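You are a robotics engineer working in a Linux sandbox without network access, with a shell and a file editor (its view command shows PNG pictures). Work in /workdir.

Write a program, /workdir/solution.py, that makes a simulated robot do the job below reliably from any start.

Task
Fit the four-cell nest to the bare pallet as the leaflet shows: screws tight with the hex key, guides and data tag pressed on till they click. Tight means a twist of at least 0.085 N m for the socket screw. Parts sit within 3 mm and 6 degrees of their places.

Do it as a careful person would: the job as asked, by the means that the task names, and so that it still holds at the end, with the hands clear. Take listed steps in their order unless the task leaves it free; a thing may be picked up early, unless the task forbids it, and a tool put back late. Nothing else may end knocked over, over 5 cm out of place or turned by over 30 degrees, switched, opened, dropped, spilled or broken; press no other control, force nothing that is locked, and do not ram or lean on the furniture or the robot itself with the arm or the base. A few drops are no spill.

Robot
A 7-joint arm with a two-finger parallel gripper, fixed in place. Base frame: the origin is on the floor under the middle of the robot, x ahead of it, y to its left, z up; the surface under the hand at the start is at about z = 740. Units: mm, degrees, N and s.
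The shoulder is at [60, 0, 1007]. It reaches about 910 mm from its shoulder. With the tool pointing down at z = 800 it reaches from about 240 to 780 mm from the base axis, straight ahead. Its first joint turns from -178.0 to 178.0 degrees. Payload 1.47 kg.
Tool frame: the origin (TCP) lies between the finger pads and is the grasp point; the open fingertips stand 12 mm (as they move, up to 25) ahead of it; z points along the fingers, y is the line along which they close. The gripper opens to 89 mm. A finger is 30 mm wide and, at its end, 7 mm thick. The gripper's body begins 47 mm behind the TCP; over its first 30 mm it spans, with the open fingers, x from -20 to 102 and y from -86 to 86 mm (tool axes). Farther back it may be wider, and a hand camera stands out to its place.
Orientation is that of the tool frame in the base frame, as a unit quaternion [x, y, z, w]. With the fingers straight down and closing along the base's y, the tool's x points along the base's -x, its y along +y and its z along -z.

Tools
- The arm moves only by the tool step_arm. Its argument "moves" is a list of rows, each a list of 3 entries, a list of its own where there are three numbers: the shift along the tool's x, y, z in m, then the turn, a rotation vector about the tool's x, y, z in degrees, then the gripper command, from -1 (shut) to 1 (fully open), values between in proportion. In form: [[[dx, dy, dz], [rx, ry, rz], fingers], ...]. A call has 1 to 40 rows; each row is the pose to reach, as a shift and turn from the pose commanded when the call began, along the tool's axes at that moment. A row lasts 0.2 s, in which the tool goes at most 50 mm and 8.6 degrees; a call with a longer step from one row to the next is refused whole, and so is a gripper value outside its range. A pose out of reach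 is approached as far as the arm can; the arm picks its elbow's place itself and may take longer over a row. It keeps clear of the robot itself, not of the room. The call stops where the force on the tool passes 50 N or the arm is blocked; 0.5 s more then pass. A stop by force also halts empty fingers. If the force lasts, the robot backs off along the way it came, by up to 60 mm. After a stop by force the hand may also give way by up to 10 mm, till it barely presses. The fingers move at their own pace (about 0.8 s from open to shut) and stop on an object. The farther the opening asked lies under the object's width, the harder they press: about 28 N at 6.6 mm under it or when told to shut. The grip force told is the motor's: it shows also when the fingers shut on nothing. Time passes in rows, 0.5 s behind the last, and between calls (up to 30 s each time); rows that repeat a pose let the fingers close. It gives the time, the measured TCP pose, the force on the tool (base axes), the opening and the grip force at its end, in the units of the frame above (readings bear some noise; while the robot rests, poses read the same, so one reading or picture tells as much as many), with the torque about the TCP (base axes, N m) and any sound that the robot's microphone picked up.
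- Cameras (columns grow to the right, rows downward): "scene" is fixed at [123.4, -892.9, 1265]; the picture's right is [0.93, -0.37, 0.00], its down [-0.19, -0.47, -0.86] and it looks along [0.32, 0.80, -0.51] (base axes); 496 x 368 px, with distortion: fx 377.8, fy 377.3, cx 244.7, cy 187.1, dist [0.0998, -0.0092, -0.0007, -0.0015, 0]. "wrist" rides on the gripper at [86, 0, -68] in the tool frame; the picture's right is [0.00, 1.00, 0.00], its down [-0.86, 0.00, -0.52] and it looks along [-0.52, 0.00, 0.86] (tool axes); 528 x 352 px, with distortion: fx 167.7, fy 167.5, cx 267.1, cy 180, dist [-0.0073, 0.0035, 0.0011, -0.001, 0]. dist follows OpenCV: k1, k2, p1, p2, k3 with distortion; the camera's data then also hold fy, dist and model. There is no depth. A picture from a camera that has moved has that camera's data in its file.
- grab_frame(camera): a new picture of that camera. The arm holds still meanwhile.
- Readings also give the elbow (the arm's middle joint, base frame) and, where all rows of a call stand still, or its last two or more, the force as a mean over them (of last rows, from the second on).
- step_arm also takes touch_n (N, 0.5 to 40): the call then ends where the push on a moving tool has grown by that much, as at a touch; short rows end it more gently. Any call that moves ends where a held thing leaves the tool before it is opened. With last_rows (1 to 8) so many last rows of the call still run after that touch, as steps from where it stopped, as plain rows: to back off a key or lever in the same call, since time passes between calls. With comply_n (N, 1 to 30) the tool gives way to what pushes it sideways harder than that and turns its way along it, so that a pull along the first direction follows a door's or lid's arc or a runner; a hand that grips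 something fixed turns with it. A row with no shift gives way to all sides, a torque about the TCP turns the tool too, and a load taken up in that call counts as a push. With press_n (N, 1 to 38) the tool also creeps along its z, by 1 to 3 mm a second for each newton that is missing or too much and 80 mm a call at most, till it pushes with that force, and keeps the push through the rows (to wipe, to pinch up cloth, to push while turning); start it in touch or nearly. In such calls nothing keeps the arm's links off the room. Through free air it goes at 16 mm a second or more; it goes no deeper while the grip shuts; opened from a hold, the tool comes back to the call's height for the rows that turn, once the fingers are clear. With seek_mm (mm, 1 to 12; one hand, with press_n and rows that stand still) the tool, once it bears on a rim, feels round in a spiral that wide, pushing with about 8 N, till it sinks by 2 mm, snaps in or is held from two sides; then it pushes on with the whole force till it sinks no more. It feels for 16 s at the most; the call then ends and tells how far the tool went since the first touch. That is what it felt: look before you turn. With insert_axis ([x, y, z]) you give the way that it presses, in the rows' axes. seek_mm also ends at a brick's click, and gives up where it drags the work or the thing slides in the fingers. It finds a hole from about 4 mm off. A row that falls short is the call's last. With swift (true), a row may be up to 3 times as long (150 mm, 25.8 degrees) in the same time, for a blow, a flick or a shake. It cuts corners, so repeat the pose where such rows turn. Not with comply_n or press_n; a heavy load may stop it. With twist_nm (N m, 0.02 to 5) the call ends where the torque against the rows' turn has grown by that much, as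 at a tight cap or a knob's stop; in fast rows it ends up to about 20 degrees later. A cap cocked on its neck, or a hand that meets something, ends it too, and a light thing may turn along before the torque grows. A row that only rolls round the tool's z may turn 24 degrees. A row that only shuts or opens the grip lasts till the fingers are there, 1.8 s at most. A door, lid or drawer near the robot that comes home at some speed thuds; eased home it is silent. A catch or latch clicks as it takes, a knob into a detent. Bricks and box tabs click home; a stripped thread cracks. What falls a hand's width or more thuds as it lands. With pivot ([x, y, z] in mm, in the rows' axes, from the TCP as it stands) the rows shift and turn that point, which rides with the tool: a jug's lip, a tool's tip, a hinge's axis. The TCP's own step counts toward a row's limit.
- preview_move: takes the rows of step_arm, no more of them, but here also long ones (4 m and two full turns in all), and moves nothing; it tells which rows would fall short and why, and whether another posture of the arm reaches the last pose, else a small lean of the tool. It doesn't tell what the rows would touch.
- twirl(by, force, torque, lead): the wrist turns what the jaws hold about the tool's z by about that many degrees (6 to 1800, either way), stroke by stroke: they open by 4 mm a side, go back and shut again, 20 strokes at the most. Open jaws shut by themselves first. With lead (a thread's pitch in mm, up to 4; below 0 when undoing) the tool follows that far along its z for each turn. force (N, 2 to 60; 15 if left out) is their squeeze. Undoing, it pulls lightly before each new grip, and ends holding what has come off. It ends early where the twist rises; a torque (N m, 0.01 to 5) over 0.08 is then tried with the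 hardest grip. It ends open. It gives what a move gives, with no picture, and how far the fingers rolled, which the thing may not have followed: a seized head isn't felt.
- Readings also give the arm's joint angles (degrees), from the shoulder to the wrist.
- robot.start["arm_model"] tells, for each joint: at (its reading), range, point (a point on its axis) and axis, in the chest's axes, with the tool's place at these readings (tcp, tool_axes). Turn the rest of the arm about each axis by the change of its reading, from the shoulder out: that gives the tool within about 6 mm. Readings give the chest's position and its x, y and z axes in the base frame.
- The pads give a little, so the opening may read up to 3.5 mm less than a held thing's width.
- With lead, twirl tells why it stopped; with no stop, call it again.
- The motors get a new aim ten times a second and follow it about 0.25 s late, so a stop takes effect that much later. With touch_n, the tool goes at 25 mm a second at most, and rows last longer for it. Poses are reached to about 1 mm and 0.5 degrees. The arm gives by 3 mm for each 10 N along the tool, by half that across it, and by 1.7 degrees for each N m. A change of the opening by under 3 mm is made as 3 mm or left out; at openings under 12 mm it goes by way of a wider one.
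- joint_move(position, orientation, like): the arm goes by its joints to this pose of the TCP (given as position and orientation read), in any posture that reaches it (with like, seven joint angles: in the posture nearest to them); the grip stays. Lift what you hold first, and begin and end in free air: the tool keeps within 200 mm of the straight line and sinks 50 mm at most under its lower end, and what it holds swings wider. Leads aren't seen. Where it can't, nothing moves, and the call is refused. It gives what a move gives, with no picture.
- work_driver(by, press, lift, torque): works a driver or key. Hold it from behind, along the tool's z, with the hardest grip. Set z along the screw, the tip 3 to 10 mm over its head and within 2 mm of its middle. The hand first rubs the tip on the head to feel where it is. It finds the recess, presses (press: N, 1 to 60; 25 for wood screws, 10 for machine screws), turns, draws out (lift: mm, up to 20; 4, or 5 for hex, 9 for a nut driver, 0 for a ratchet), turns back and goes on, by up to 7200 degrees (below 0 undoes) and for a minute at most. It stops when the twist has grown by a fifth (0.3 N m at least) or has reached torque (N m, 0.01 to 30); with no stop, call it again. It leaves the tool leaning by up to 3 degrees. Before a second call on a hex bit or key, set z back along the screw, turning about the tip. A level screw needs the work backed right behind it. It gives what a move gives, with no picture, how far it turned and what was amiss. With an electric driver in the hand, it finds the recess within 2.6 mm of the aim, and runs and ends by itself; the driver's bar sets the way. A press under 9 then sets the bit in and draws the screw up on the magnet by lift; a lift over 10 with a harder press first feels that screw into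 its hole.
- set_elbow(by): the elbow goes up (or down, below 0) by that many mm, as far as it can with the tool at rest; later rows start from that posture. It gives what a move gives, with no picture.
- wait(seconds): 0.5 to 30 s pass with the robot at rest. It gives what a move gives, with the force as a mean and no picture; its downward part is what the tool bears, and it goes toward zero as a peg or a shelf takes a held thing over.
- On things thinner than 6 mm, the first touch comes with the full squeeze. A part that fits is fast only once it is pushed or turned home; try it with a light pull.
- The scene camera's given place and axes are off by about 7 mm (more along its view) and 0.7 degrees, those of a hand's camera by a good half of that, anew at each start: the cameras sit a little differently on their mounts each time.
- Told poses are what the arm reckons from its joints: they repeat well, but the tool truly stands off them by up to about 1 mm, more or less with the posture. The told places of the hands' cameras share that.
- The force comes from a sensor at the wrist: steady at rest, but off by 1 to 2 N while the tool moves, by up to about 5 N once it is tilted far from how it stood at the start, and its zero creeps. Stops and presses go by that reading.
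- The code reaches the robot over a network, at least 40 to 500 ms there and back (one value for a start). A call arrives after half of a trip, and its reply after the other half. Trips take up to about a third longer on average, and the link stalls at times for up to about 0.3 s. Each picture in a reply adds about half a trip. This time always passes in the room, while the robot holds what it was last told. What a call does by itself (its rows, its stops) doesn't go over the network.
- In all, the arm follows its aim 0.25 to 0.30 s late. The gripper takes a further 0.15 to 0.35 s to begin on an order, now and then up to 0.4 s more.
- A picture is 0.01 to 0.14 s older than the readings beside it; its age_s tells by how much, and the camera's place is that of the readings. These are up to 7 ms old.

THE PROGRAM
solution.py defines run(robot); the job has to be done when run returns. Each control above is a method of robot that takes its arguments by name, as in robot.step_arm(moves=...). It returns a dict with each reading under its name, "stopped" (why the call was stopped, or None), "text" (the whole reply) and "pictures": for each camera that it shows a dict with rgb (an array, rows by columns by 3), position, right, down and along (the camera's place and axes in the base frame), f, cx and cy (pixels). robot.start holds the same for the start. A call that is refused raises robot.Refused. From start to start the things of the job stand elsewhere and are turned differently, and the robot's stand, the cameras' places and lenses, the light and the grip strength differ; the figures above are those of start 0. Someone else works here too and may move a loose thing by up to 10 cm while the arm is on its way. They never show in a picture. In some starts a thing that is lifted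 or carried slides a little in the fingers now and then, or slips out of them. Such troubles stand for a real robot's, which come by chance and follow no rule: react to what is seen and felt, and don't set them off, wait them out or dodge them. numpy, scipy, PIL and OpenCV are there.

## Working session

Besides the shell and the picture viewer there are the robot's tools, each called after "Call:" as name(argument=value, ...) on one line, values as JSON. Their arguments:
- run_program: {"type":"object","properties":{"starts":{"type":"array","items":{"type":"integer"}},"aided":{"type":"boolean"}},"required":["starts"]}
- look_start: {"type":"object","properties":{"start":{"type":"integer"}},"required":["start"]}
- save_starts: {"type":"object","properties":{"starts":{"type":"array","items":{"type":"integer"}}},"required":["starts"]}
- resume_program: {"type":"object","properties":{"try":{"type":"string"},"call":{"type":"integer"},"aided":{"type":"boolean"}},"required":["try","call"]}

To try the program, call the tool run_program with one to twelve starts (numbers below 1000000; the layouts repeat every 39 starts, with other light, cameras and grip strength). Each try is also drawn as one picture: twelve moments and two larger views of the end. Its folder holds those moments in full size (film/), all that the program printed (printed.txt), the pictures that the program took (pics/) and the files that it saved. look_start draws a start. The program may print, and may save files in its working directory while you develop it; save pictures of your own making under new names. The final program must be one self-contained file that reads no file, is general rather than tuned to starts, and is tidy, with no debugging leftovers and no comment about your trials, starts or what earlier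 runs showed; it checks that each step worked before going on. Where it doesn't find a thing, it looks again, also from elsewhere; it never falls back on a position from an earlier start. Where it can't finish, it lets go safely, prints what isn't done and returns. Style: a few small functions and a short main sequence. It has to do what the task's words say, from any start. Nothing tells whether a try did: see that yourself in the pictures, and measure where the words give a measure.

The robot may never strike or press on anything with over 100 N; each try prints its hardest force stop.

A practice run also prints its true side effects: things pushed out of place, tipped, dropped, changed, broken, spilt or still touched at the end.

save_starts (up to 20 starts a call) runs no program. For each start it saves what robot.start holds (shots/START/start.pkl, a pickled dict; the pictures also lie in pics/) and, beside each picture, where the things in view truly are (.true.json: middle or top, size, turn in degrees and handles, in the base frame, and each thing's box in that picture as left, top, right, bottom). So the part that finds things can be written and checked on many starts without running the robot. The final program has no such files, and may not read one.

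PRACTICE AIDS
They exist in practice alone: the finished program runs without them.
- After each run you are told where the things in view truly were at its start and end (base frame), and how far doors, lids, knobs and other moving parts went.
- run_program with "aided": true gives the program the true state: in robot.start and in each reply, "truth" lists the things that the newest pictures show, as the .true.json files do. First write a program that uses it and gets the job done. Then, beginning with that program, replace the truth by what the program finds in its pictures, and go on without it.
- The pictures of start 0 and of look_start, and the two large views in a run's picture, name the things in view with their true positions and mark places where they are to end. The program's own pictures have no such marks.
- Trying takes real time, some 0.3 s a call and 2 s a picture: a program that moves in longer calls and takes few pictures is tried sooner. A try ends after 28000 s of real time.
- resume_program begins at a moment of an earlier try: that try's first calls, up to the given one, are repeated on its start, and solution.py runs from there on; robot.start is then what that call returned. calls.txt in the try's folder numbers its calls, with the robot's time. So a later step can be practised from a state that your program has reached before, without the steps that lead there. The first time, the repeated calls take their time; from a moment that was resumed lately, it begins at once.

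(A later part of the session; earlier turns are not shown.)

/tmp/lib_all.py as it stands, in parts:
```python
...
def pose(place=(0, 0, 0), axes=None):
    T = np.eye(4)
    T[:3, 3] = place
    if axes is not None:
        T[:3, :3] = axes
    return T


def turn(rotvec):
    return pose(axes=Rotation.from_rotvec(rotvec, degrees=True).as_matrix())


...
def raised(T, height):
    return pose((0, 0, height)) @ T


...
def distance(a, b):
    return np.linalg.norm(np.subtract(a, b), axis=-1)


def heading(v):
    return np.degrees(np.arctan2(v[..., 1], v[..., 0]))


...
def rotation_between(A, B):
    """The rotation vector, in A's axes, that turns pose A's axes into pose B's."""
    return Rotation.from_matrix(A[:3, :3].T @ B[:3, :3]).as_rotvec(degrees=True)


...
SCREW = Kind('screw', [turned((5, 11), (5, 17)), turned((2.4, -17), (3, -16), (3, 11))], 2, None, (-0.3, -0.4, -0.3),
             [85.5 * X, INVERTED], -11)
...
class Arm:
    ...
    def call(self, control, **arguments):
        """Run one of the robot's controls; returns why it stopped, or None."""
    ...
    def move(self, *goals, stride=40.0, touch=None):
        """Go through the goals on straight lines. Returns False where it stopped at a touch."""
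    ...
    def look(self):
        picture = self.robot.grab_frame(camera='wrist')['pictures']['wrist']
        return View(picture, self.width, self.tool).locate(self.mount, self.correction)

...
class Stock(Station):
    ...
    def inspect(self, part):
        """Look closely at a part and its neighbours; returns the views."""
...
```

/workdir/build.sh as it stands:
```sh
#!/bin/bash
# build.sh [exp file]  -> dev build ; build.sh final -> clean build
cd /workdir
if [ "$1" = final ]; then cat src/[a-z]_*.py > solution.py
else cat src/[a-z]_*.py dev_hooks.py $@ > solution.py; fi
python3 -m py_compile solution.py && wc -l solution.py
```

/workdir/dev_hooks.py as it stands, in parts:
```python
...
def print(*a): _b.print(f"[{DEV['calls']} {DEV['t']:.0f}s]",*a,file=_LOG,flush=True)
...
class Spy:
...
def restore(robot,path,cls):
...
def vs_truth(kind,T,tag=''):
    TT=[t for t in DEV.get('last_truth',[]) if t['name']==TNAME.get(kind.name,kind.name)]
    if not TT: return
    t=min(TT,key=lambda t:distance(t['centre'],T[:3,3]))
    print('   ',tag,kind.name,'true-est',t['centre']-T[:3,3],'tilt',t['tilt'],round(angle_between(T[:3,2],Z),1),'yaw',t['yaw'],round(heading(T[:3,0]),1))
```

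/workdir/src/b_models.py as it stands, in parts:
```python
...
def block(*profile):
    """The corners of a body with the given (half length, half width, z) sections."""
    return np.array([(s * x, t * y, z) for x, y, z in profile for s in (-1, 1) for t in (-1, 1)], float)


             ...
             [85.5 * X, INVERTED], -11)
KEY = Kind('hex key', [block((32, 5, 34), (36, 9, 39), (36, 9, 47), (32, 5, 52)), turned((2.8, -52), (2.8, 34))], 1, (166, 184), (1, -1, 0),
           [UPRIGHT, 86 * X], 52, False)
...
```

```bash
cd /workdir && cat src/h_planning.py src/i_stock.py dev_hooks.py exp_1.py exp_run.py
```

```text
# ---------------------------------------------------------------- planning grasps

LEANS = np.arange(-180, 180, 7.5)
APPROACH = 45.0


class Holds:
    """The ways to pinch a part across one width: tool poses in its frame, by lean and by place on the pads."""

    def __init__(self, width, axes, middle, patch, across, depths, least=0.4, extra=0.0):
        self.width = width
        spots = [(s * x, 0, fingertip(width) - depth) for x in across for s in (-1, 1)[x == 0:] for depth in depths]
        self.poses = np.array([[pose(middle) @ axes @ tool_axes(0, lean) @ pose(np.negative(spot)) for spot in spots]
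                               for lean in LEANS])
        contact = apply(pose(middle) @ axes, [(x, 0, z) for x in np.linspace(-1, 1, 9) * patch[0]
                                              for z in np.linspace(-1, 1, 9) * patch[1]])
        on_pad = np.einsum('aoij,nj->aoni', inverse(self.poses)[..., :3, :], np.c_[contact, np.ones(len(contact))])
        depth = fingertip(width) - on_pad[..., 2]
        inset = np.minimum(PAD_HALF_WIDTH - np.abs(on_pad[..., 0]), np.minimum(depth, 36 - depth))
        cover = np.clip(inset / 2.5, 0, 1).mean(-1)
        cover /= cover.max()
        self.costs = np.where(cover >= least, extra + 2.5 * (1 - cover) + np.abs(spots)[:, 0] / 40, np.inf)


ACROSS, LENGTHWISE, ENDWISE = np.eye(4), turn(Z * 90), turn(X * 90)
HOLDS = {
    RAIL: [Holds(28, ACROSS, (x, 0, 0), (20, 11), (0,), (2, 7, 12), 0.5, abs(x) / 25) for x in (0, -25, 25, -50, 50)],
    GUIDE: [Holds(18, ACROSS, (0, 0, -2), (22, 18), (0, 12), (-6, 0, 6, 12), 0.3),
            Holds(64, LENGTHWISE, (0, 0, -2), (9, 18), (0, 6, 11, 16), (-4, 0, 3, 6, 9, 13), 0.25),
            Holds(40, ENDWISE, (0, 0, 0), (22, 5), (0, 12), (2, 6, 12), 0.3, 0.5)],
    TAG: [Holds(32, ACROSS, (0, 0, 0), (0, 7), (0, 6, 9, 11), (3, 4.5, 6, 10, 14)),
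          Holds(16, ENDWISE, (0, 0, 0), (10, 10), (0,), (3, 8, 13), 0.3, 0.5)],
    PEG: [Holds(20, ACROSS, (0, 0, 4), (0, 11), (0, 5, 8, 11), (0, 3, 5, 8, 12))],
    POST: [Holds(16, ACROSS, (0, 0, 3), (0, 8), (0, 5, 8, 10, 12), (0, 3, 4.5, 6, 9, 12))],
    SCREW: [Holds(10, ACROSS, (0, 0, 14), (0, 3), (0, 7, 10, 11, 12, 13), (1.4, 2, 2.6, 3.2, 3.8, 4.4, 6)),
            Holds(10, ACROSS, (0, 0, 2), (0, 4), (0, 7, 11, 13), (1, 1.6, 2.2, 2.8, 3.4), extra=1.5),
            Holds(34, ENDWISE, (0, 0, 0), (0, 0), (0, 7, 10, 12, 13), (1, 1.6, 2.2, 2.8, 3.4), extra=1.5)],
    KEY: [Holds(18, ACROSS, (0, 0, 43), (20, 6), (0,), (4, 8, 14)),
          Holds(72, LENGTHWISE, (0, 0, 43), (6, 6), (0, 6, 10), (3, 5, 8, 12), 0.4, 0.5)]}


@dataclass
class Plan:
    cost: float
    width: float
    opening: float
    pick: np.ndarray        # tool poses
    put: np.ndarray
    goal: np.ndarray        # the part's pose at the end
    joints: tuple           # postures for pick and put


@dataclass
class Scene:
    """What a plan has to keep clear of."""
    supports: Boxes
    others: Boxes

    def penalty(self, hand, tools):
        """Zero where the hand has room at the tool poses and above them; infinite where it has none."""
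        cost = np.full(len(tools), np.inf)
        free = hand.at(tools).gap(self.supports.grown([1.3, 1.3, 0]), 1.0) > 0.3
        if free.any():
            way = np.array([raised(tools[free], height) for height in (0, 12, 26, APPROACH)])
            gap = np.minimum(hand.at(way).gap(self.others, 6.0).min(0),
                             hand.at(raised(tools[free], 6)).gap(self.supports, 6.0))
            cost[free] = np.where(gap > 1.2, ((6 - gap) / 3.5) ** 2, np.inf)
        return cost


def alike(kind, T):
    """The poses in which the part looks as it does in T."""
    if not kind.is_round:
        return np.array([T, T @ turn(Z * 180)])
    level = np.degrees(np.arctan2(-T[2, 0], T[2, 1])) if abs(T[2, 2]) < 0.99 else 0
    return np.array([T @ turn(Z * (level + spin)) for spin in range(0, 360, 15)])


def postures(model, frames, holds, scene):
    """For each frame and lean: the arm's posture, and a cost that is infinite where there is none."""
    tools = frames[:, None] @ holds.poses[:, holds.costs.min(0).argmin()]
    tilt = np.degrees(np.arctan2(-tools[..., 2, 0], -tools[..., 2, 2]))
    roll = np.abs(np.degrees(np.arcsin(tools[..., 2, 1].clip(-1, 1))))
    usable = (tilt > -72) & (tilt < 54) & (roll < 28)
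    joints, cost = np.zeros((*tilt.shape, 7)), np.full(tilt.shape, np.inf)
    if usable.any():
        joints[usable], strain = model.solve(tools[usable])
        clear = model.wrist_boxes(joints[usable]).gap(scene.supports + scene.others) > 5
        cost[usable] = np.where(clear, strain, np.inf) + (tilt[usable] / 55) ** 2 + roll[usable] / 8
    return joints, cost


def plan_move(model, part, goals, goal_costs, scene, limit=np.inf):
    """The best way to take the part and put it in one of the goal poses with one grasp, or None."""
    best = None
    starts = alike(part.kind, part.pose)
    for holds in HOLDS[part.kind]:
        pick_joints, pick_cost = postures(model, starts, holds, scene)
        if not np.isfinite(pick_cost).any():
            continue
        put_joints, put_cost = postures(model, goals, holds, scene)
        put_cost += goal_costs[:, None]
        bounds = holds.costs + (pick_cost.min(0) + put_cost.min(0))[:, None]
        openings = [min(holds.width + extra, FULL_OPENING) for extra in (15, 7)]
        hands = [hand_boxes(holds.width, opening) for opening in openings]
        for lean, spot in zip(*np.unravel_index(np.argsort(bounds, None), bounds.shape)):
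            if bounds[lean, spot] >= limit:
                break
            hold = holds.poses[lean, spot]
            i, k = np.flatnonzero(np.isfinite(pick_cost[:, lean])), np.flatnonzero(np.isfinite(put_cost[:, lean]))
            picks = scene.penalty(hands[1], starts[i] @ hold) + 0.7
            if not np.isfinite(picks).any():
                continue
            picks = np.array([scene.penalty(hands[0], starts[i] @ hold), picks])
            puts = scene.penalty(hands[1], goals[k] @ hold) + put_cost[k, lean]
            swing = np.abs(pick_joints[i, None, lean] - put_joints[k, lean]).max(-1) / 400
            total = holds.costs[lean, spot] + (picks.min(0) + pick_cost[i, lean])[:, None] + puts + swing
            a, b = np.unravel_index(total.argmin(), total.shape)
            if total[a, b] < limit:
                limit = total[a, b] - 0.25
                best = Plan(total[a, b], holds.width, openings[picks[:, a].argmin()], starts[i[a]] @ hold,
                            goals[k[b]] @ hold, goals[k[b]], (pick_joints[i[a], lean], put_joints[k[b], lean]))
    return best


# ---------------------------------------------------------------- keeping track of the parts

COUNTS = {RAIL: 2, KEY: 1, GUIDE: 2, TAG: 1, PEG: 1, POST: 4, SCREW: 4}
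WHOLE_BENCH = (-620, 620, -260, 380)


class Stock(Station):
    """The station with the parts that lie about and those that are fitted."""

    def __init__(self, arm):
        super().__init__(arm)
        self.loose, self.fitted = [], []

    def supports(self):
        return sum((part.boxes() for part in self.fitted if part.kind is RAIL), super().supports())

    def scene(self, without=None):
        parts = [part for part in self.loose + self.fitted if part is not without]
        boxes = [part.boxes() for part in parts if part.kind is not RAIL or part in self.loose]
        return Scene(self.supports(), sum(boxes, self.surroundings()))

    def obstacles(self, without=None):
        scene = self.scene(without)
        return scene.supports + scene.others

    def blockers(self, without=None):
        """What can hide a part from the camera."""
        boxes = [part.boxes().grown(0.5) for part in self.loose + self.fitted if part is not without]
        return sum(boxes, super().supports() + PALLET_PINS.at(self.pallet) + LEAFLET_BOXES.at(self.leaflet))

    def set_up(self):
        """Find the fixed things, calibrate the camera on them, and find the parts."""
        self.search_pallet()
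        self.feel_pallet()
        unknown = self.supports() + self.surroundings() + Boxes.of((230, 600, -200, 200, -30, 85)).at(self.pallet)
        views = self.views_from(CALIBRATION_VIEWS, unknown)
        self.calibrate(views)
        views += self.views_from(SURVEY_VIEWS, unknown)
        self.search_rack(views)
        self.calibrate(views)
        self.search_leaflet(views)
        self.search(views, WHOLE_BENCH)

    def missing(self, kind):
        return COUNTS[kind] - sum(part.kind is kind for part in self.loose + self.fitted)

    def find(self, kind, count, views, limits):
        blockers = self.blockers()
        if kind is RAIL:
            return find_rails(count, views, self.bench_top + np.array([0, 30, 42]), blockers)
        if kind is KEY:
            standing = self.rack @ pose((0, 0, 56)) @ turn(Z * 90)
            key = fit_outline(KEY, standing, best_views(views, KEY, standing, blockers), blockers, RESTING)
            if key.match > 0.4:
                return [key]
        return find_coloured(kind, count, views, self.ground(*limits), self.supports(), blockers)

    def search(self, views, limits):
        for kind in COUNTS:
            if self.missing(kind) > 0:
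                self.loose += self.find(kind, self.missing(kind), views, limits)

    def limits_round(self, place, reach):
        x, y, _ = apply(inverse(self.pallet), place)
        return x - reach, x + reach, y - reach, y + reach

    def measure(self, part, views):
        """Bring the part's pose up to date; returns False where it is no longer there."""
        blockers = self.blockers(part)
        if part.kind is RAIL:
            found = [fit_rail(part.pose, views, blockers)]
        else:
            ground = self.ground(*self.limits_round(part.place, part.kind.size / 2 + 20))
            found = [settle(part.kind, [part.pose], views, self.supports(), blockers)]
            found[0].match -= 0.03
            found += find_coloured(part.kind, 1, views, ground, self.supports(), blockers) if part.kind is not KEY else []
        best = max(found, key=lambda other: other.match)
        if best.match > 0.45:
            part.pose, part.match = best.pose, best.match
        return best.match > 0.45

    def inspect(self, part):
        """Look closely at a part and its neighbours; returns the views."""
        views = self.close_views(part.place, self.obstacles(), self.blockers(part))
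        for other in sorted(self.loose, key=lambda other: distance(other.place, part.place)):
            in_view = sum(view.shows(other.place[None], self.blockers(other))[0] for view in views)
            near = distance(other.place, part.place) < 100 + other.kind.size / 2
            if (other is part or near and in_view == len(views)) and not self.measure(other, views):
                self.loose.remove(other)
        self.search(views, self.limits_round(part.place, 220))
        return views


# ================= DEV HOOKS
import pickle, time as _time, builtins as _b, sys as _sys
np.set_printoptions(precision=2,suppress=True,linewidth=220)
_LOG=open('log.txt','w'); DEV={'views':0,'truth':{},'t':0.0,'calls':0}
def print(*a): _b.print(f"[{DEV['calls']} {DEV['t']:.0f}s]",*a,file=_LOG,flush=True)
_STD=('time_s','position','orientation','wrist_force','moment','width','grasp_force','joint angles','elbow','chest position','chest axes',"joints allow a turn about the tool's z of",'mean force')
class Spy:
    def __init__(s,robot): s.r=robot; s.start=robot.start; s.Refused=robot.Refused; s.note(robot.start)
    def note(s,r):
        if 'time_s' in r: DEV['t']=r['time_s']
        if r.get('truth'):
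            DEV['last_truth']=r['truth']
            for t in r['truth']: DEV['truth'][(t['name'],tuple(t['centre']))]=t
    def __getattr__(s,n):
        f=getattr(s.r,n)
        def g(**k):
            r=f(**k); s.note(r); DEV['calls']+=1
            if n not in('grab_frame',):
                extra=[x.split('; the commanded')[0].replace('the force on the tool changed by as much as was asked','touch') for x in r['text'].split('\n') if x.split(':')[0] not in _STD and x!='every row is in reach']
                if extra or DEV.get('verbose'): print('    ',n,{a:b for a,b in k.items() if a in('touch_n','press_n','seek_mm','by','torque')},r.get('position'),'F',r.get('wrist_force'),'w',r.get('width'),extra)
            return r
        return g
_look=Arm.look
def _dev_look(self):
    v=_look(self); v.index=DEV['views']; DEV['views']+=1
    pickle.dump(dict(rgb=v.rgb.astype(np.uint8),told=v.told,focal=v.focal,centre=v.centre,distortion=v.distortion,opening=v.opening,mount=self.mount,correction=self.correction,read_tool=self.tool,truth=DEV.get('last_truth'),call=DEV['calls'],joints=self.joints),open(f'view{v.index:03d}.pkl','wb'))
    return v
Arm.look=_dev_look
KINDS={k.name:k for k in COUNTS}
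def dump_state(st,robot,name):
    arm=st.arm; P=lambda L:[(p.kind.name,p.pose,p.match) for p in L]
    pickle.dump(dict(pallet=st.pallet,rack=st.rack,leaflet=st.leaflet,mount=arm.mount,correction=arm.correction,first=0,loose=P(st.loose),fitted=P(st.fitted),calls=DEV['calls'],opening=arm.opening,truth=list(DEV['truth'].values()),start={k:v for k,v in robot.start.items() if k!='pictures'}),open(name,'wb'))
def restore(robot,path,cls):
    S=pickle.load(open(path,'rb')); now=robot.start
    pic=dict(rgb=np.zeros((4,4,3)),right=X,down=Y,along=Z,position=X,f=1,cx=1,cy=1)
    robot.start={**S['start'],**{k:v for k,v in now.items() if k!='pictures'},'pictures':{'wrist':pic},'arm_model':S['start']['arm_model']}
    arm=Arm(robot); arm.mount=S['mount']; arm.correction=S['correction']; arm.opening=S['opening']; st=cls(arm)
    st.pallet,st.rack,st.leaflet=S['pallet'],S['rack'],S['leaflet']
    st.loose=[Part(KINDS[n],T,m) for n,T,m in S['loose']]; st.fitted=[Part(KINDS[n],T,m) for n,T,m in S['fitted']]
    DEV['calls']=S['calls']
    return st
TNAME={'rail':'nest rail','screw':'socket screw'}
def vs_truth(kind,T,tag=''):
    TT=[t for t in DEV.get('last_truth',[]) if t['name']==TNAME.get(kind.name,kind.name)]
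    if not TT: return
    t=min(TT,key=lambda t:distance(t['centre'],T[:3,3]))
    print('   ',tag,kind.name,'true-est',t['centre']-T[:3,3],'tilt',t['tilt'],round(angle_between(T[:3,2],Z),1),'yaw',t['yaw'],round(heading(T[:3,0]),1))
def goals_for(st,kind,xy,lv):
    G=st.pallet@pose((*xy,lv+kind.seat))
    E=((0,0),(7,.2),(11,.5),(15,1.2)) if kind is SCREW else ((0,0),)
    GG=np.vstack([alike(kind,raised(G,h)) for h,c in E]); return G,GG,np.repeat([c for h,c in E],len(GG)//len(E))
def tl(T): return round(np.degrees(np.arctan2(-T[2,0],-T[2,2])))
def pick(st,part,plan):
    arm=st.arm
    arm.travel(raised(plan.pick,APPROACH),st.obstacles(),arm.model.solve(raised(plan.pick,APPROACH),plan.joints[0])[0][0])
    arm.grip(plan.opening); print('opening',plan.opening,arm.width)
    v=arm.look(); f=fit_rail(part.pose,[v],st.blockers(part)) if part.kind is RAIL else fit_outline(part.kind,part.pose,[v],st.blockers(part),RESTING); print('approach fit',f.place-part.place,f.match); vs_truth(part.kind,part.pose,'before')
    arm.move(raised(plan.pick,14))
    floor=hand_boxes(plan.width,plan.opening).at(plan.pick).gap(st.supports())
    if floor<2:
        r=arm.move(raised(plan.pick,-floor-2),stride=1.5,touch=2); print('floor',floor,r,arm.tool[2,3]-plan.pick[2,3]+floor)
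        arm.move(raised(arm.aim,0.8))
    else: print('floor',floor,arm.move(plan.pick,stride=4,touch=3))
    arm.grip(0); print('width',arm.width,'tool-plan',arm.tool[:3,3]-plan.pick[:3,3],arm.force)
    arm.held_width=arm.width; arm.load=Part(part.kind,inverse(plan.pick)@part.pose); st.loose.remove(part)
    arm.move(raised(arm.aim,APPROACH),stride=20)
def inhand(st,tag):
    arm=st.arm; v=arm.look(); T=v.tool@arm.load.pose; vs_truth(arm.load.kind,T,tag)
    v.hand=v.hand.grown(-1.5)
    f=fit_rail(T,[v],st.blockers()) if arm.load.kind is RAIL else fit_outline(arm.load.kind,T,[v],st.blockers(),FREE*20,(3,2,1.5))
    print('    inhand fit',v.index,apply(inverse(v.tool),f.place)-apply(inverse(v.tool),T[:3,3]),rotation_between(inverse(v.tool)@T,inverse(v.tool)@f.pose),round(f.match,2))
def put(st,plan,entry,force):
    arm=st.arm; kind=arm.load.kind
    up=raised(plan.put,entry+30)
    arm.travel(up,st.obstacles(),arm.model.solve(up,plan.joints[1])[0][0])
    arm.move(raised(plan.put,entry+5)); inhand(st,'hover')
    r=arm.move(raised(plan.put,-1.5 if kind is not SCREW else 0),stride=2,touch=3); left=arm.tool[2,3]-plan.put[2,3]; print('down',r,left,arm.force)
    if left>2.5:
        arm.press(10,1,seek=4); print('after seek',arm.tool[:3,3]-plan.put[:3,3],arm.force)
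    if force: arm.press(force,1.6); print('after press',arm.tool[:3,3]-plan.put[:3,3],arm.force)
    arm.load=None; arm.grip(plan.width+8); arm.move(raised(arm.aim,APPROACH),stride=20)
def do(st,kind,xy,lv,entry,force,which=None):
    G,GG,GC=goals_for(st,kind,xy,lv)
    P=[(plan_move(st.arm.model,p,GG,GC,st.scene(p)),p) for p in st.loose if p.kind is kind]
    pl,p=min(P,key=lambda c:np.inf if c[0] is None else c[0].cost)
    st.inspect(p); pl=plan_move(st.arm.model,p,GG,GC,st.scene(p))
    print('==',kind.name,'cost',pl.cost,'tilts',tl(pl.pick),tl(pl.put),'raise',pl.goal[2,3]-G[2,3],'match',p.match)
    pick(st,p,pl); inhand(st,'lifted'); put(st,pl,entry-(pl.goal[2,3]-G[2,3]),force)
    st.fitted.append(Part(kind,G)); st.arm.grip(FULL_OPENING); st.arm.look(); vs_truth(kind,G,'END')
    dump_state(st,st.arm.robot,f"state{DEV['calls']}.pkl")
def press_top(st,G,top,force):
    arm=st.arm; T=pose(apply(G,(0,0,top))+Z*fingertip(0))@tool_axes(heading(G[:3,0]))
    O=[T,T@turn(Z*180)]; q,s=arm.model.solve(np.array([raised(t,30) for t in O])); i=np.argmin(s+np.abs(q-arm.joints).max(1)/300)
    arm.travel(raised(O[i],30),st.obstacles(),q[i]); arm.grip(0); arm.move(raised(O[i],10))
    r=arm.move(raised(O[i],-3),stride=1.5,touch=2); print('top touch',r,arm.tool[2,3]-T[2,3])
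    arm.press(force,2); print('top press',arm.tool[2,3]-T[2,3],arm.force)
    arm.move(raised(O[i],6)); r=arm.move(raised(O[i],-3),stride=1.5,touch=2); print('top touch',r,arm.tool[2,3]-T[2,3]); arm.rise(40); arm.grip(88); arm.look()
def run(robot):
    robot=Spy(robot); st=restore(robot,'/workdir/runs/011_start0/state125.pkl',Stock); arm=st.arm
    key=[p for p in st.loose if p.kind is KEY][0]; st.inspect(key); home=st.rack@pose((0,0,56))@turn(Z*90); print('key',key.match,key.place-home[:3,3],rotation_between(home,key.pose)); key.pose=home
    pl=plan_move(arm.model,key,alike(KEY,home),np.zeros(2),st.scene(key)); print(pl.cost,pl.width,inverse(home)@pl.pick)
    hold=pose((0,0,43-14+fingertip(18)))@tool_axes(0); pl.pick=pl.put=(home if (pl.pick[:3,0]@home[:3,0])>0 else home@turn(Z*180))@hold
    pick(st,key,pl); inhand(st,'lifted')
    for xy in SCREW_HOLES[:2]:
        tip=apply(arm.load.pose,(0,0,-52)); T=pose(apply(st.pallet,(*xy,33+5))+Z*tip[2])@tool_axes(180)
        arm.travel(raised(T,25),st.obstacles()); arm.move(T); inhand(st,'over'); print('joints',arm.joints)
        for k in range(3):
            arm.call('work_driver',by=3000,press=10,lift=5,torque=0.12); print(arm.tool[:3,3]-T[:3,3],rotation_between(T,arm.tool),arm.joints)
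            if 'torque' in arm.text.split('wrist_force')[0] or 'twist' in arm.text: break
            arm.aim=arm.tool; arm.move(raised(arm.tool,8)); arm.move(pose(T[:3,3])@tool_axes(heading(arm.tool[:3,0])))
        arm.aim=arm.tool; arm.move(raised(arm.tool,30),stride=10); arm.look(); vs_truth(SCREW,st.pallet@pose((*xy,11)))
    put(st,pl,32,0); arm.look(); vs_truth(KEY,home); st.loose.append(key)
    dump_state(st,robot,f"state{DEV['calls']}.pkl")
    do(st,GUIDE,GUIDE_PLACES[0],0,10,0); press_top(st,st.fitted[-1].pose,20,35); vs_truth(GUIDE,st.fitted[-1].pose)
    do(st,POST,POST_HOLES[0],22,10,8)
    do(st,PEG,FOUR_CELL_HOLE,0,12,8)
    do(st,TAG,TAG_STUD,0,8,0); press_top(st,st.fitted[-1].pose,8,35); vs_truth(TAG,st.fitted[-1].pose)
```

```bash
cd /workdir && python3 - <<'E'
import re
s=open('src/b_models.py').read()
s=s.replace("block((32, 5, 34), (36, 9, 39), (36, 9, 47), (32, 5, 52))","block((32, 6.5, 34), (35.5, 8.8, 37), (35.5, 8.8, 49), (32, 6.5, 52))")
open('src/b_models.py','w').write(s)
s=open('exp_run.py').read()
s=s.replace("st.inspect(key); home","st.inspect(key); key=[p for p in st.loose if p.kind is KEY][0]; home")
open('exp_run.py','w').write(s)
E
./build.sh exp_1.py exp_run.py; python3 -c "
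import json
for t in json.load(open('shots/0/pics/000_scene.true.json')) if False else []: print(t)
"; ls shots/0 shots/0/pics; cat runs/011_start0/log.txt | tail -30
```

```text
1342 solution.py
shots/0:
pics
start.pkl

shots/0/pics:
000_scene.json
000_scene.png
000_scene.true.json
000_wrist.json
000_wrist.png
000_wrist.true.json
[75 142s]     END rail true-est [ 0.34 -0.2   0.06] tilt 0 0.0 yaw -89.0 -90.0
[81 158s] == screw cost 3.5571104450948736 tilts 25 -60 raise 15.0 match 0.9174357106820679
[84 166s] opening 25 25.2
[85 166s] approach fit [-0.21  0.67 -0.  ] 0.8794935056197832
[85 166s]     before screw true-est [ 0.05  0.43 -0.19] tilt 85 85.5 yaw 171.0 9.2
[87 170s]      step_arm {'touch_n': 2} [314.8, -344.0, 769.2] F [0.2, -0.4, 0.7] w 25.2 ['stopped in row 12: touch']
[87 170s] floor 0.7281665287107586 False 0.16059838516720504
[89 173s] width 9.7 tool-plan [ 0.62 -0.3   0.53] [ 0.6 -0.5  0.1]
[91 174s]     lifted screw true-est [ 0.39 -0.13 -1.3 ] tilt 85 85.6 yaw 171.0 9.3
[91 174s]     inhand fit 15 [-0.48  0.31  0.97] [-1.67 -0.19  0.04] 0.85
[95 181s]     hover screw true-est [-0.06 -0.11 -0.62] tilt 1 0.1 yaw 76.0 -30.0
[95 181s]     inhand fit 16 [-1.23  0.2  -0.22] [ 3.62 -0.56  0.01] 0.71
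[96 183s]      step_arm {'touch_n': 3} [459.1, -181.7, 825.9] F [-0.3, 0.9, 0.5] w 9.7 ['stopped in row 5: touch']
[96 183s] down False 7.441717599041567 [-0.3  0.9  0.5]
[97 189s]      step_arm {'press_n': 10, 'seek_mm': 4} [462.6, -183.6, 817.4] F [-0.5, 1.3, 0.8] w 9.7 ['the tool went since the first touch: [2.7, -1.4, -8.2]', 'stopped in row 5: it sank and bears again, or is held from two sides']
[97 189s] after seek [ 3.71 -1.9  -1.06] [-0.5  1.3  0.8]
[101 194s]     END screw true-est [ 0.27 -0.2  -0.94] tilt 0 0.0 yaw 84.0 -90.0
[106 206s] == screw cost 3.704582960100221 tilts 25 -60 raise 15.0 match 0.8800315124523725
[108 211s] opening 25 25.2
[109 211s] approach fit [-0.9   0.18 -0.  ] 0.8816784903738162
[109 211s]     before screw true-est [-0.08  0.01 -0.19] tilt 85 85.5 yaw -126.0 72.5
[111 217s]      step_arm {'touch_n': 2} [328.4, -514.9, 769.3] F [0.4, 0.8, 0.4] w 25.2 ['stopped in row 12: touch']
[111 217s] floor 0.7284308827741199 False 0.2606008657681116
[113 220s] width 9.7 tool-plan [ 0.04 -0.12 -0.47] [0.6 0.5 0.6]
[115 221s]     lifted screw true-est [ 0.56  0.01 -0.28] tilt 85 85.5 yaw -126.0 72.7
[115 221s]     inhand fit 21 [-1.03  0.25  0.51] [-1.18 -0.74  0.1 ] 0.81
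[120 229s]     hover screw true-est [-0.15 -1.08  0.02] tilt 1 0.2 yaw -74.0 -179.9
[120 229s]     inhand fit 22 [-1.28  0.1  -0.63] [ 3.03 -0.72 -0.07] 0.81
[121 232s] down True -0.25828240095836463 [0.4 0.1 0.2]
[125 236s]     END screw true-est [ 0.4  -0.2  -0.94] tilt 0 0.0 yaw -72.0 -90.0
```

View /workdir/start0/pics/000_scene.png

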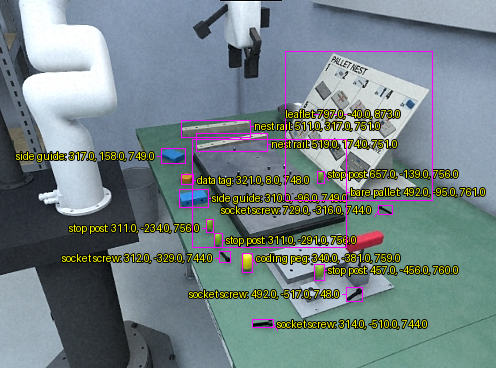

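Call:
resume_program(try="011_start0", call=125, aided=true)

```text
start 0: the program crashed; ended at 442 s after 30 calls; force stops 0; side effects: pa key is still touched; picture: runs/013_start0/film.png
truly, at the start (base frame, mm): nest rail middle [519.0, 174.0, 751.0], turned 4.0 degrees; stop post middle [311.0, -234.0, 756.0], turned 119.0 degrees; stop post middle [311.0, -291.0, 756.0], turned -89.0 degrees; nest rail middle [511.0, 317.0, 751.0], turned -4.0 degrees; stop post middle [657.0, -139.0, 756.0], turned 44.0 degrees; stop post middle [457.0, -456.0, 760.0], turned -85.0 degrees; coding peg middle [340.0, -381.0, 759.0], turned -109.0 degrees; side guide middle [317.0, 158.0, 749.0], turned -61.0 degrees; socket screw middle [729.0, -316.0, 744.0], turned 1.0 degrees; socket screw middle [492.0, -517.0, 748.0], turned -168.0 degrees; side guide middle [310.0, -96.0, 749.0], turned 179.0 degrees; socket screw middle [314.0, -510.0, 744.0], turned -126.0 degrees; socket screw middle [312.0, -329.0, 744.0], turned 171.0 degrees; data tag middle [321.0, 8.0, 748.0], turned 53.0 degrees; bare pallet middle [492.0, -95.0, 761.0], turned -90.0 degrees; leaflet middle [797.0, -40.0, 873.0], turned -93.0 degrees
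truly, at the end (base frame, mm): nest rail middle [447.0, -95.0, 781.0], turned -90.0 degrees; stop post middle [311.0, -234.0, 756.0], turned 119.0 degrees; stop post middle [311.0, -291.0, 756.0], turned -89.0 degrees; nest rail middle [537.0, -95.0, 781.0], turned -90.0 degrees; stop post middle [657.0, -139.0, 756.0], turned 44.0 degrees; stop post middle [457.0, -456.0, 760.0], turned -85.0 degrees; coding peg middle [340.0, -381.0, 759.0], turned -109.0 degrees; side guide middle [317.0, 158.0, 749.0], turned -61.0 degrees; socket screw middle [729.0, -316.0, 744.0], turned 1.0 degrees; socket screw middle [492.0, -517.0, 748.0], turned -168.0 degrees; side guide middle [310.0, -96.0, 749.0], turned 179.0 degrees; socket screw middle [447.0, 13.0, 786.0], turned -74.0 degrees; socket screw middle [447.0, -203.0, 782.0], turned 36.0 degrees; data tag middle [321.0, 8.0, 748.0], turned 53.0 degrees; hex key middle [447.0, -203.0, 890.0], turned 11.0 degrees; bare pallet middle [492.0, -95.0, 761.0], turned -90.0 degrees
Traceback (most recent call last):
  File "solution.py", line 1331, in run
    arm.travel(raised(T,25),st.obstacles()); arm.move(T); inhand(st,'over'); print('joints',arm.joints)
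    ~~~~~~~~~~^^^^^^^^^^^^^^^^^^^^^^^^^^^^^
  File "solution.py", line 827, in travel
    raise Trouble('the pose is out of reach')
<run_path>.Trouble: the pose is out of reach
```

```bash
cd /workdir && cat runs/013_start0/log.txt; tail -22 runs/013_start0/calls.txt | cut -c1-200
```

```text
[132 259s] key 0.8098837701827349 [-0.4  -0.21  0.  ] [ 0.   -0.    0.01]
[132 259s] 0.6886599124312252 18 [[-0.97  0.    0.26 -2.87]
 [ 0.    1.   -0.    0.  ]
 [-0.26  0.   -0.97 53.72]
 [ 0.    0.    0.    1.  ]]
[135 268s] opening 33 32.8
[136 268s] approach fit [-0.63  0.33  0.  ] 0.7638617548910971
[136 268s]     before hex key true-est [-0.03 -0.17  0.06] tilt 0 0.0 yaw 0.0 0.0
[138 272s] floor 30.0 True
[139 273s] width 18.1 tool-plan [-0.13 -0.57  0.36] [-0.3  0.  -0.5]
[141 274s]     lifted hex key true-est [ 0.16  0.7  -0.48] tilt 0 0.2 yaw 0.0 0.1
[141 274s]     inhand fit 3 [0.07 0.22 0.38] [-0.31 -1.42  0.23] 0.6
[144 278s]     over hex key true-est [ 0.55  0.24 -0.08] tilt 0 0.2 yaw 0.0 0.2
[144 278s]     inhand fit 4 [-0.   -0.08  0.02] [-0.3  -1.84 -0.27] 0.6
[144 278s] joints [-29.   -2.6   1.2 129.    0.2  53.6 151.9]
[145 334s]      work_driver {'by': 3000, 'torque': 0.12} [444.1, -201.4, 912.8] F [-0.1, 0.0, -0.8] w 18.1 ['turned: 351.0']
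[145 334s] [-2.63  1.4  -1.24] [ -0.12   0.12 -17.38] [-19.3  -3.   -8.3 129.7  -0.6  53.4 135.4]
[148 385s]      work_driver {'by': 3000, 'torque': 0.12} [446.1, -201.8, 909.8] F [-0.1, -0.1, -0.7] w 18.1 ['turned: 181.0']
[148 385s] [-0.63  1.   -4.24] [ -0.34   0.23 -12.97] [-15.3  -2.2 -12.3 129.2  -0.4  53.3 139.7]
[151 438s]      work_driver {'by': 3000, 'torque': 0.12} [444.4, -201.6, 910.6] F [0.0, -0.4, -0.8] w 18.1 ['turned: 262.0']
[151 438s] [-2.33  1.2  -3.44] [ -0.57   0.23 -10.67] [-12.7  -2.5 -15.  129.4  -0.4  53.6 141.9]
[155 441s]      screw true-est [ 0.27 -0.2   1.06] tilt 0 0.0 yaw 36.0 -90.0
134 266.7 s joint_move
135 268.5 s step_arm
136 268.7 s grab_frame
137 270.0 s step_arm
138 271.6 s step_arm
139 273.0 s step_arm
140 274.4 s step_arm
141 274.6 s grab_frame
142 277.2 s joint_move
143 278.2 s step_arm
144 278.4 s grab_frame
145 334.5 s work_driver
146 335.5 s step_arm
147 336.5 s step_arm
148 385.4 s work_driver
149 386.4 s step_arm
150 387.4 s step_arm
151 437.7 s work_driver
152 438.6 s step_arm
153 439.6 s step_arm
154 441.2 s step_arm
155 441.5 s grab_frame
```

View /workdir/runs/013_start0/film.png

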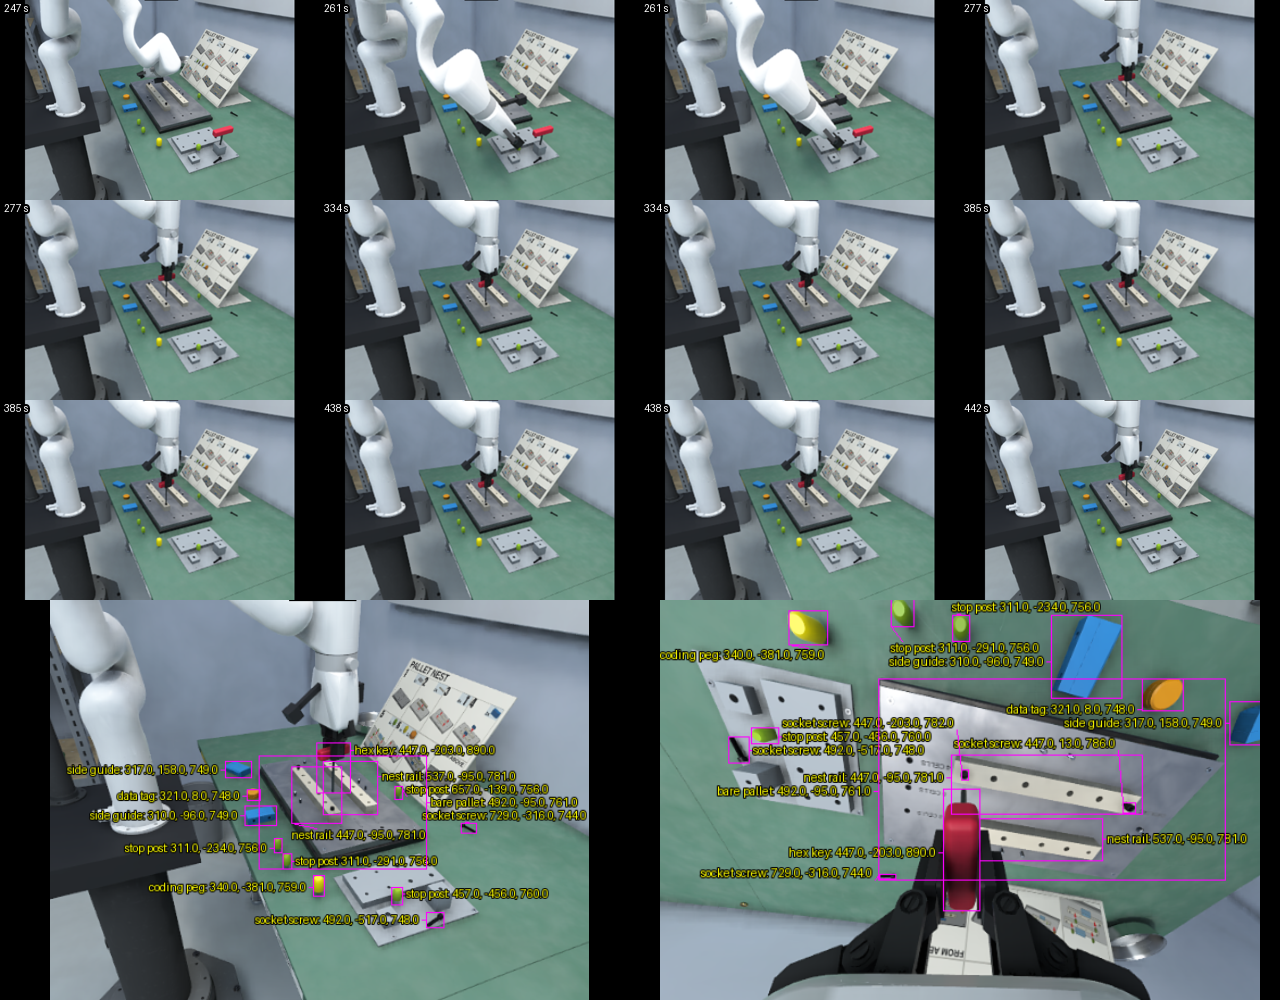

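```bash
cd /workdir && cat > exp_drv.py <<'E'
def run(robot):
    robot=Spy(robot); st=restore(robot,'/workdir/runs/011_start0/state125.pkl',Stock); arm=st.arm
    DEV['calls']=144; arm.opening=0; print(arm.model.limits)
    T=arm.tool.copy()
    arm.move(T@turn(-Z*90),T@turn(-Z*180)); T=T@turn(-Z*180); print(arm.joints)
    arm.look(); vs_truth(KEY,pose(T[:3,3]-Z*47.5))
    for k in range(2):
        arm.call('work_driver',by=3000,press=10,lift=5,torque=0.12); print(arm.text); print(arm.tool[:3,3]-T[:3,3],rotation_between(T,arm.tool),arm.joints)
        arm.aim=arm.tool; arm.move(raised(arm.tool,10)); arm.move(T); arm.look(); vs_truth(SCREW,st.pallet@pose((108,-45,11)));vs_truth(KEY,pose(T[:3,3]-Z*47.5))
E
./build.sh exp_1.py exp_drv.py
```

```text
1324 solution.py
```

Call:
resume_program(try="013_start0", call=144, aided=true)

```text
start 0: the program ran to its end; ended at 411 s after 10 calls; force stops 0; side effects: pa key is still touched; picture: runs/014_start0/film.png
truly, at the start (base frame, mm): nest rail middle [519.0, 174.0, 751.0], turned 4.0 degrees; stop post middle [311.0, -234.0, 756.0], turned 119.0 degrees; stop post middle [311.0, -291.0, 756.0], turned -89.0 degrees; nest rail middle [511.0, 317.0, 751.0], turned -4.0 degrees; stop post middle [657.0, -139.0, 756.0], turned 44.0 degrees; stop post middle [457.0, -456.0, 760.0], turned -85.0 degrees; coding peg middle [340.0, -381.0, 759.0], turned -109.0 degrees; side guide middle [317.0, 158.0, 749.0], turned -61.0 degrees; socket screw middle [729.0, -316.0, 744.0], turned 1.0 degrees; socket screw middle [492.0, -517.0, 748.0], turned -168.0 degrees; side guide middle [310.0, -96.0, 749.0], turned 179.0 degrees; socket screw middle [314.0, -510.0, 744.0], turned -126.0 degrees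; socket screw middle [312.0, -329.0, 744.0], turned 171.0 degrees; data tag middle [321.0, 8.0, 748.0], turned 53.0 degrees; bare pallet middle [492.0, -95.0, 761.0], turned -90.0 degrees; leaflet middle [797.0, -40.0, 873.0], turned -93.0 degrees
truly, at the end (base frame, mm): nest rail middle [447.0, -95.0, 781.0], turned -90.0 degrees; stop post middle [311.0, -234.0, 756.0], turned 119.0 degrees; stop post middle [311.0, -291.0, 756.0], turned -89.0 degrees; nest rail middle [537.0, -95.0, 781.0], turned -90.0 degrees; stop post middle [657.0, -139.0, 756.0], turned 44.0 degrees; stop post middle [457.0, -456.0, 760.0], turned -85.0 degrees; coding peg middle [340.0, -381.0, 759.0], turned -109.0 degrees; side guide middle [317.0, 158.0, 749.0], turned -61.0 degrees; socket screw middle [729.0, -316.0, 744.0], turned 1.0 degrees; socket screw middle [492.0, -517.0, 748.0], turned -168.0 degrees; side guide middle [310.0, -96.0, 749.0], turned 179.0 degrees; socket screw middle [447.0, 13.0, 786.0], turned -74.0 degrees; socket screw middle [447.0, -203.0, 783.0], turned 163.0 degrees; data tag middle [321.0, 8.0, 748.0], turned 53.0 degrees; hex key middle [446.0, -204.0, 855.0], turned -180.0 degrees; bare pallet middle [492.0, -95.0, 761.0], turned -90.0 degrees
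```

```bash
cd /workdir && cat runs/014_start0/log.txt
```

```text
[144 278s] [[-171.  171.]
 [-112.  114.]
 [-171.  171.]
 [   1.  177.]
 [-171.  171.]
 [ -91.  174.]
 [-171.  171.]]
[145 284s] [-23.5  -2.7  -4.2 129.1  -0.1  53.5 -27.5]
[146 284s]      hex key true-est [ 0.5  0.2 -6.7] tilt 0 0.0 yaw 180.0 0.0
[147 340s]      work_driver {'by': 3000, 'torque': 0.12} [445.2, -201.6, 912.8] F [-0.4, 0.1, -1.1] w 18.1 ['turned: 564.0']
[147 340s] time_s: 339.8
position: [445.2, -201.6, 912.8]
orientation: [-0.133, 0.991, 0.0, -0.001]
wrist_force: [-0.4, 0.1, -1.1]
moment: [0.0, -0.04, -0.01]
width: 18.1
grasp_force: 28.0
joint angles: [-17.9, -2.8, -9.7, 129.5, -0.6, 53.4, 137.6]
elbow: [93.1, -20.0, 1301.9]
chest position: [0.1, 0.2, 1007.1]
chest axes: [[1.0, 0.0, 0.0], [0.0, 1.0, 0.0], [0.0, 0.0, 1.0]]
turned: 564.0
[147 340s] [-1.3  1.6 -1.4] [ -0.19   0.16 164.94] [-17.9  -2.8  -9.7 129.5  -0.6  53.4 137.6]
[150 346s]      screw true-est [ 0.27 -0.2   4.06] tilt 0 0.0 yaw 100.0 -90.0
[150 346s]      hex key true-est [-0.5 -0.8 -7.7] tilt 0 0.0 yaw -180.0 0.0
[151 404s]      work_driver {'by': 3000, 'torque': 0.12} [444.2, -201.2, 916.4] F [-0.2, 0.4, -1.1] w 18.1 ['turned: 382.0']
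[151 404s] time_s: 404.5
position: [444.2, -201.2, 916.4]
orientation: [-0.12, 0.993, -0.003, 0.0]
wrist_force: [-0.2, 0.4, -1.1]
moment: [-0.05, 0.0, -0.02]
width: 18.1
grasp_force: 28.2
joint angles: [-14.7, -3.6, -12.7, 129.7, -1.3, 53.6, 139.6]
elbow: [89.0, -20.1, 1302.9]
chest position: [0.1, 0.2, 1007.1]
chest axes: [[1.0, 0.0, 0.0], [0.0, 1.0, 0.0], [0.0, 0.0, 1.0]]
turned: 382.0
[151 404s] [-2.3  2.   2.2] [ -0.02   0.67 166.45] [-14.7  -3.6 -12.7 129.7  -1.3  53.6 139.6]
[154 410s]      screw true-est [ 0.27 -0.2   2.06] tilt 0 0.0 yaw 163.0 -90.0
[154 410s]      hex key true-est [ -0.5  -0.8 -11.7] tilt 0 0.0 yaw -180.0 0.0
```

```bash
cd /workdir && cat > exp_drv.py <<'E'
def tr(st,tag):
    st.arm.look(); TT=DEV['last_truth']
    s=min([t for t in TT if t['name']=='socket screw'],key=lambda t:distance(t['centre'],st.arm.tool[:3,3])); k=[t for t in TT if t['name']=='hex key'][0]
    print(tag,'screw',s['centre'],s['yaw'],s['tilt'],'key',k['centre'],k['yaw'],k['tilt'],'tool',st.arm.tool[:3,3],round(heading(st.arm.tool[:3,0])),'j7',st.arm.joints[6],'F',st.arm.force,[l for l in st.arm.text.split('\n') if l.startswith('moment')])
def roll(arm,angle,step,**o):
    n=int(np.ceil(abs(angle)/step)); rows=[[[0,0,0],[0,0,angle*(i+1)/n],-1] for i in range(n)]
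    r=arm.call('step_arm',moves=rows,**o); arm.aim=arm.tool if r else pose(arm.aim[:3,3]*[1,1,0]+arm.tool[:3,3]*Z,(arm.aim@turn(Z*angle))[:3,:3]); return r
def run(robot):
    robot=Spy(robot); st=restore(robot,'/workdir/runs/011_start0/state125.pkl',Stock); arm=st.arm
    DEV['calls']=144; arm.opening=0
    T=arm.tool.copy()
    roll(arm,-150,24); roll(arm,-150,24); tr(st,'back')
    for k in range(5):
        arm.move(raised(arm.aim,-12),stride=1.5,touch=2); tr(st,'touch')
        roll(arm,60,10,press_n=6); tr(st,'60')
        r=roll(arm,120,20,press_n=6,twist_nm=0.06); tr(st,'180')
        if r: break
        r=roll(arm,120,20,press_n=6,twist_nm=0.06); tr(st,'300')
        if r: break
        arm.move(pose(T[:3,3],arm.aim[:3,:3]),stride=4); tr(st,'up')
        roll(arm,-150,24); roll(arm,-150,24)
    for k in range(12):
        roll(arm,6,2,press_n=6); tr(st,'more')
E
./build.sh exp_1.py exp_drv.py
```

```text
1338 solution.py
```

Call:
resume_program(try="013_start0", call=144, aided=true)

```text
start 0: the program ran to its end; ended at 383 s after 87 calls; force stops 0; side effects: pa key is still touched; picture: runs/015_start0/film.png
truly, at the start (base frame, mm): nest rail middle [519.0, 174.0, 751.0], turned 4.0 degrees; stop post middle [311.0, -234.0, 756.0], turned 119.0 degrees; stop post middle [311.0, -291.0, 756.0], turned -89.0 degrees; nest rail middle [511.0, 317.0, 751.0], turned -4.0 degrees; stop post middle [657.0, -139.0, 756.0], turned 44.0 degrees; stop post middle [457.0, -456.0, 760.0], turned -85.0 degrees; coding peg middle [340.0, -381.0, 759.0], turned -109.0 degrees; side guide middle [317.0, 158.0, 749.0], turned -61.0 degrees; socket screw middle [729.0, -316.0, 744.0], turned 1.0 degrees; socket screw middle [492.0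, -517.0, 748.0], turned -168.0 degrees; side guide middle [310.0, -96.0, 749.0], turned 179.0 degrees; socket screw middle [314.0, -510.0, 744.0], turned -126.0 degrees; socket screw middle [312.0, -329.0, 744.0], turned 171.0 degrees; data tag middle [321.0, 8.0, 748.0], turned 53.0 degrees; bare pallet middle [492.0, -95.0, 761.0], turned -90.0 degrees; leaflet middle [797.0, -40.0, 873.0], turned -93.0 degrees
truly, at the end (base frame, mm): nest rail middle [447.0, -95.0, 781.0], turned -90.0 degrees; stop post middle [311.0, -234.0, 756.0], turned 119.0 degrees; stop post middle [311.0, -291.0, 756.0], turned -89.0 degrees; nest rail middle [537.0, -95.0, 781.0], turned -90.0 degrees; stop post middle [657.0, -139.0, 756.0], turned 44.0 degrees; stop post middle [457.0, -456.0, 760.0], turned -85.0 degrees; coding peg middle [340.0, -381.0, 759.0], turned -109.0 degrees; side guide middle [317.0, 158.0, 749.0], turned -61.0 degrees; socket screw middle [729.0, -316.0, 744.0], turned 1.0 degrees; socket screw middle [492.0, -517.0, 748.0], turned -168.0 degrees; side guide middle [310.0, -96.0, 749.0], turned 179.0 degrees; socket screw middle [447.0, -203.0, 782.0], turned 37.0 degrees; data tag middle [321.0, 8.0, 748.0], turned 53.0 degrees; hex key middle [447.0, -203.0, 850.0], turned -132.0 degrees; bare pallet middle [492.0, -95.0, 761.0], turned -90.0 degrees; leaflet middle [797.0, -40.0, 873.0], turned -93.0 degrees
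```

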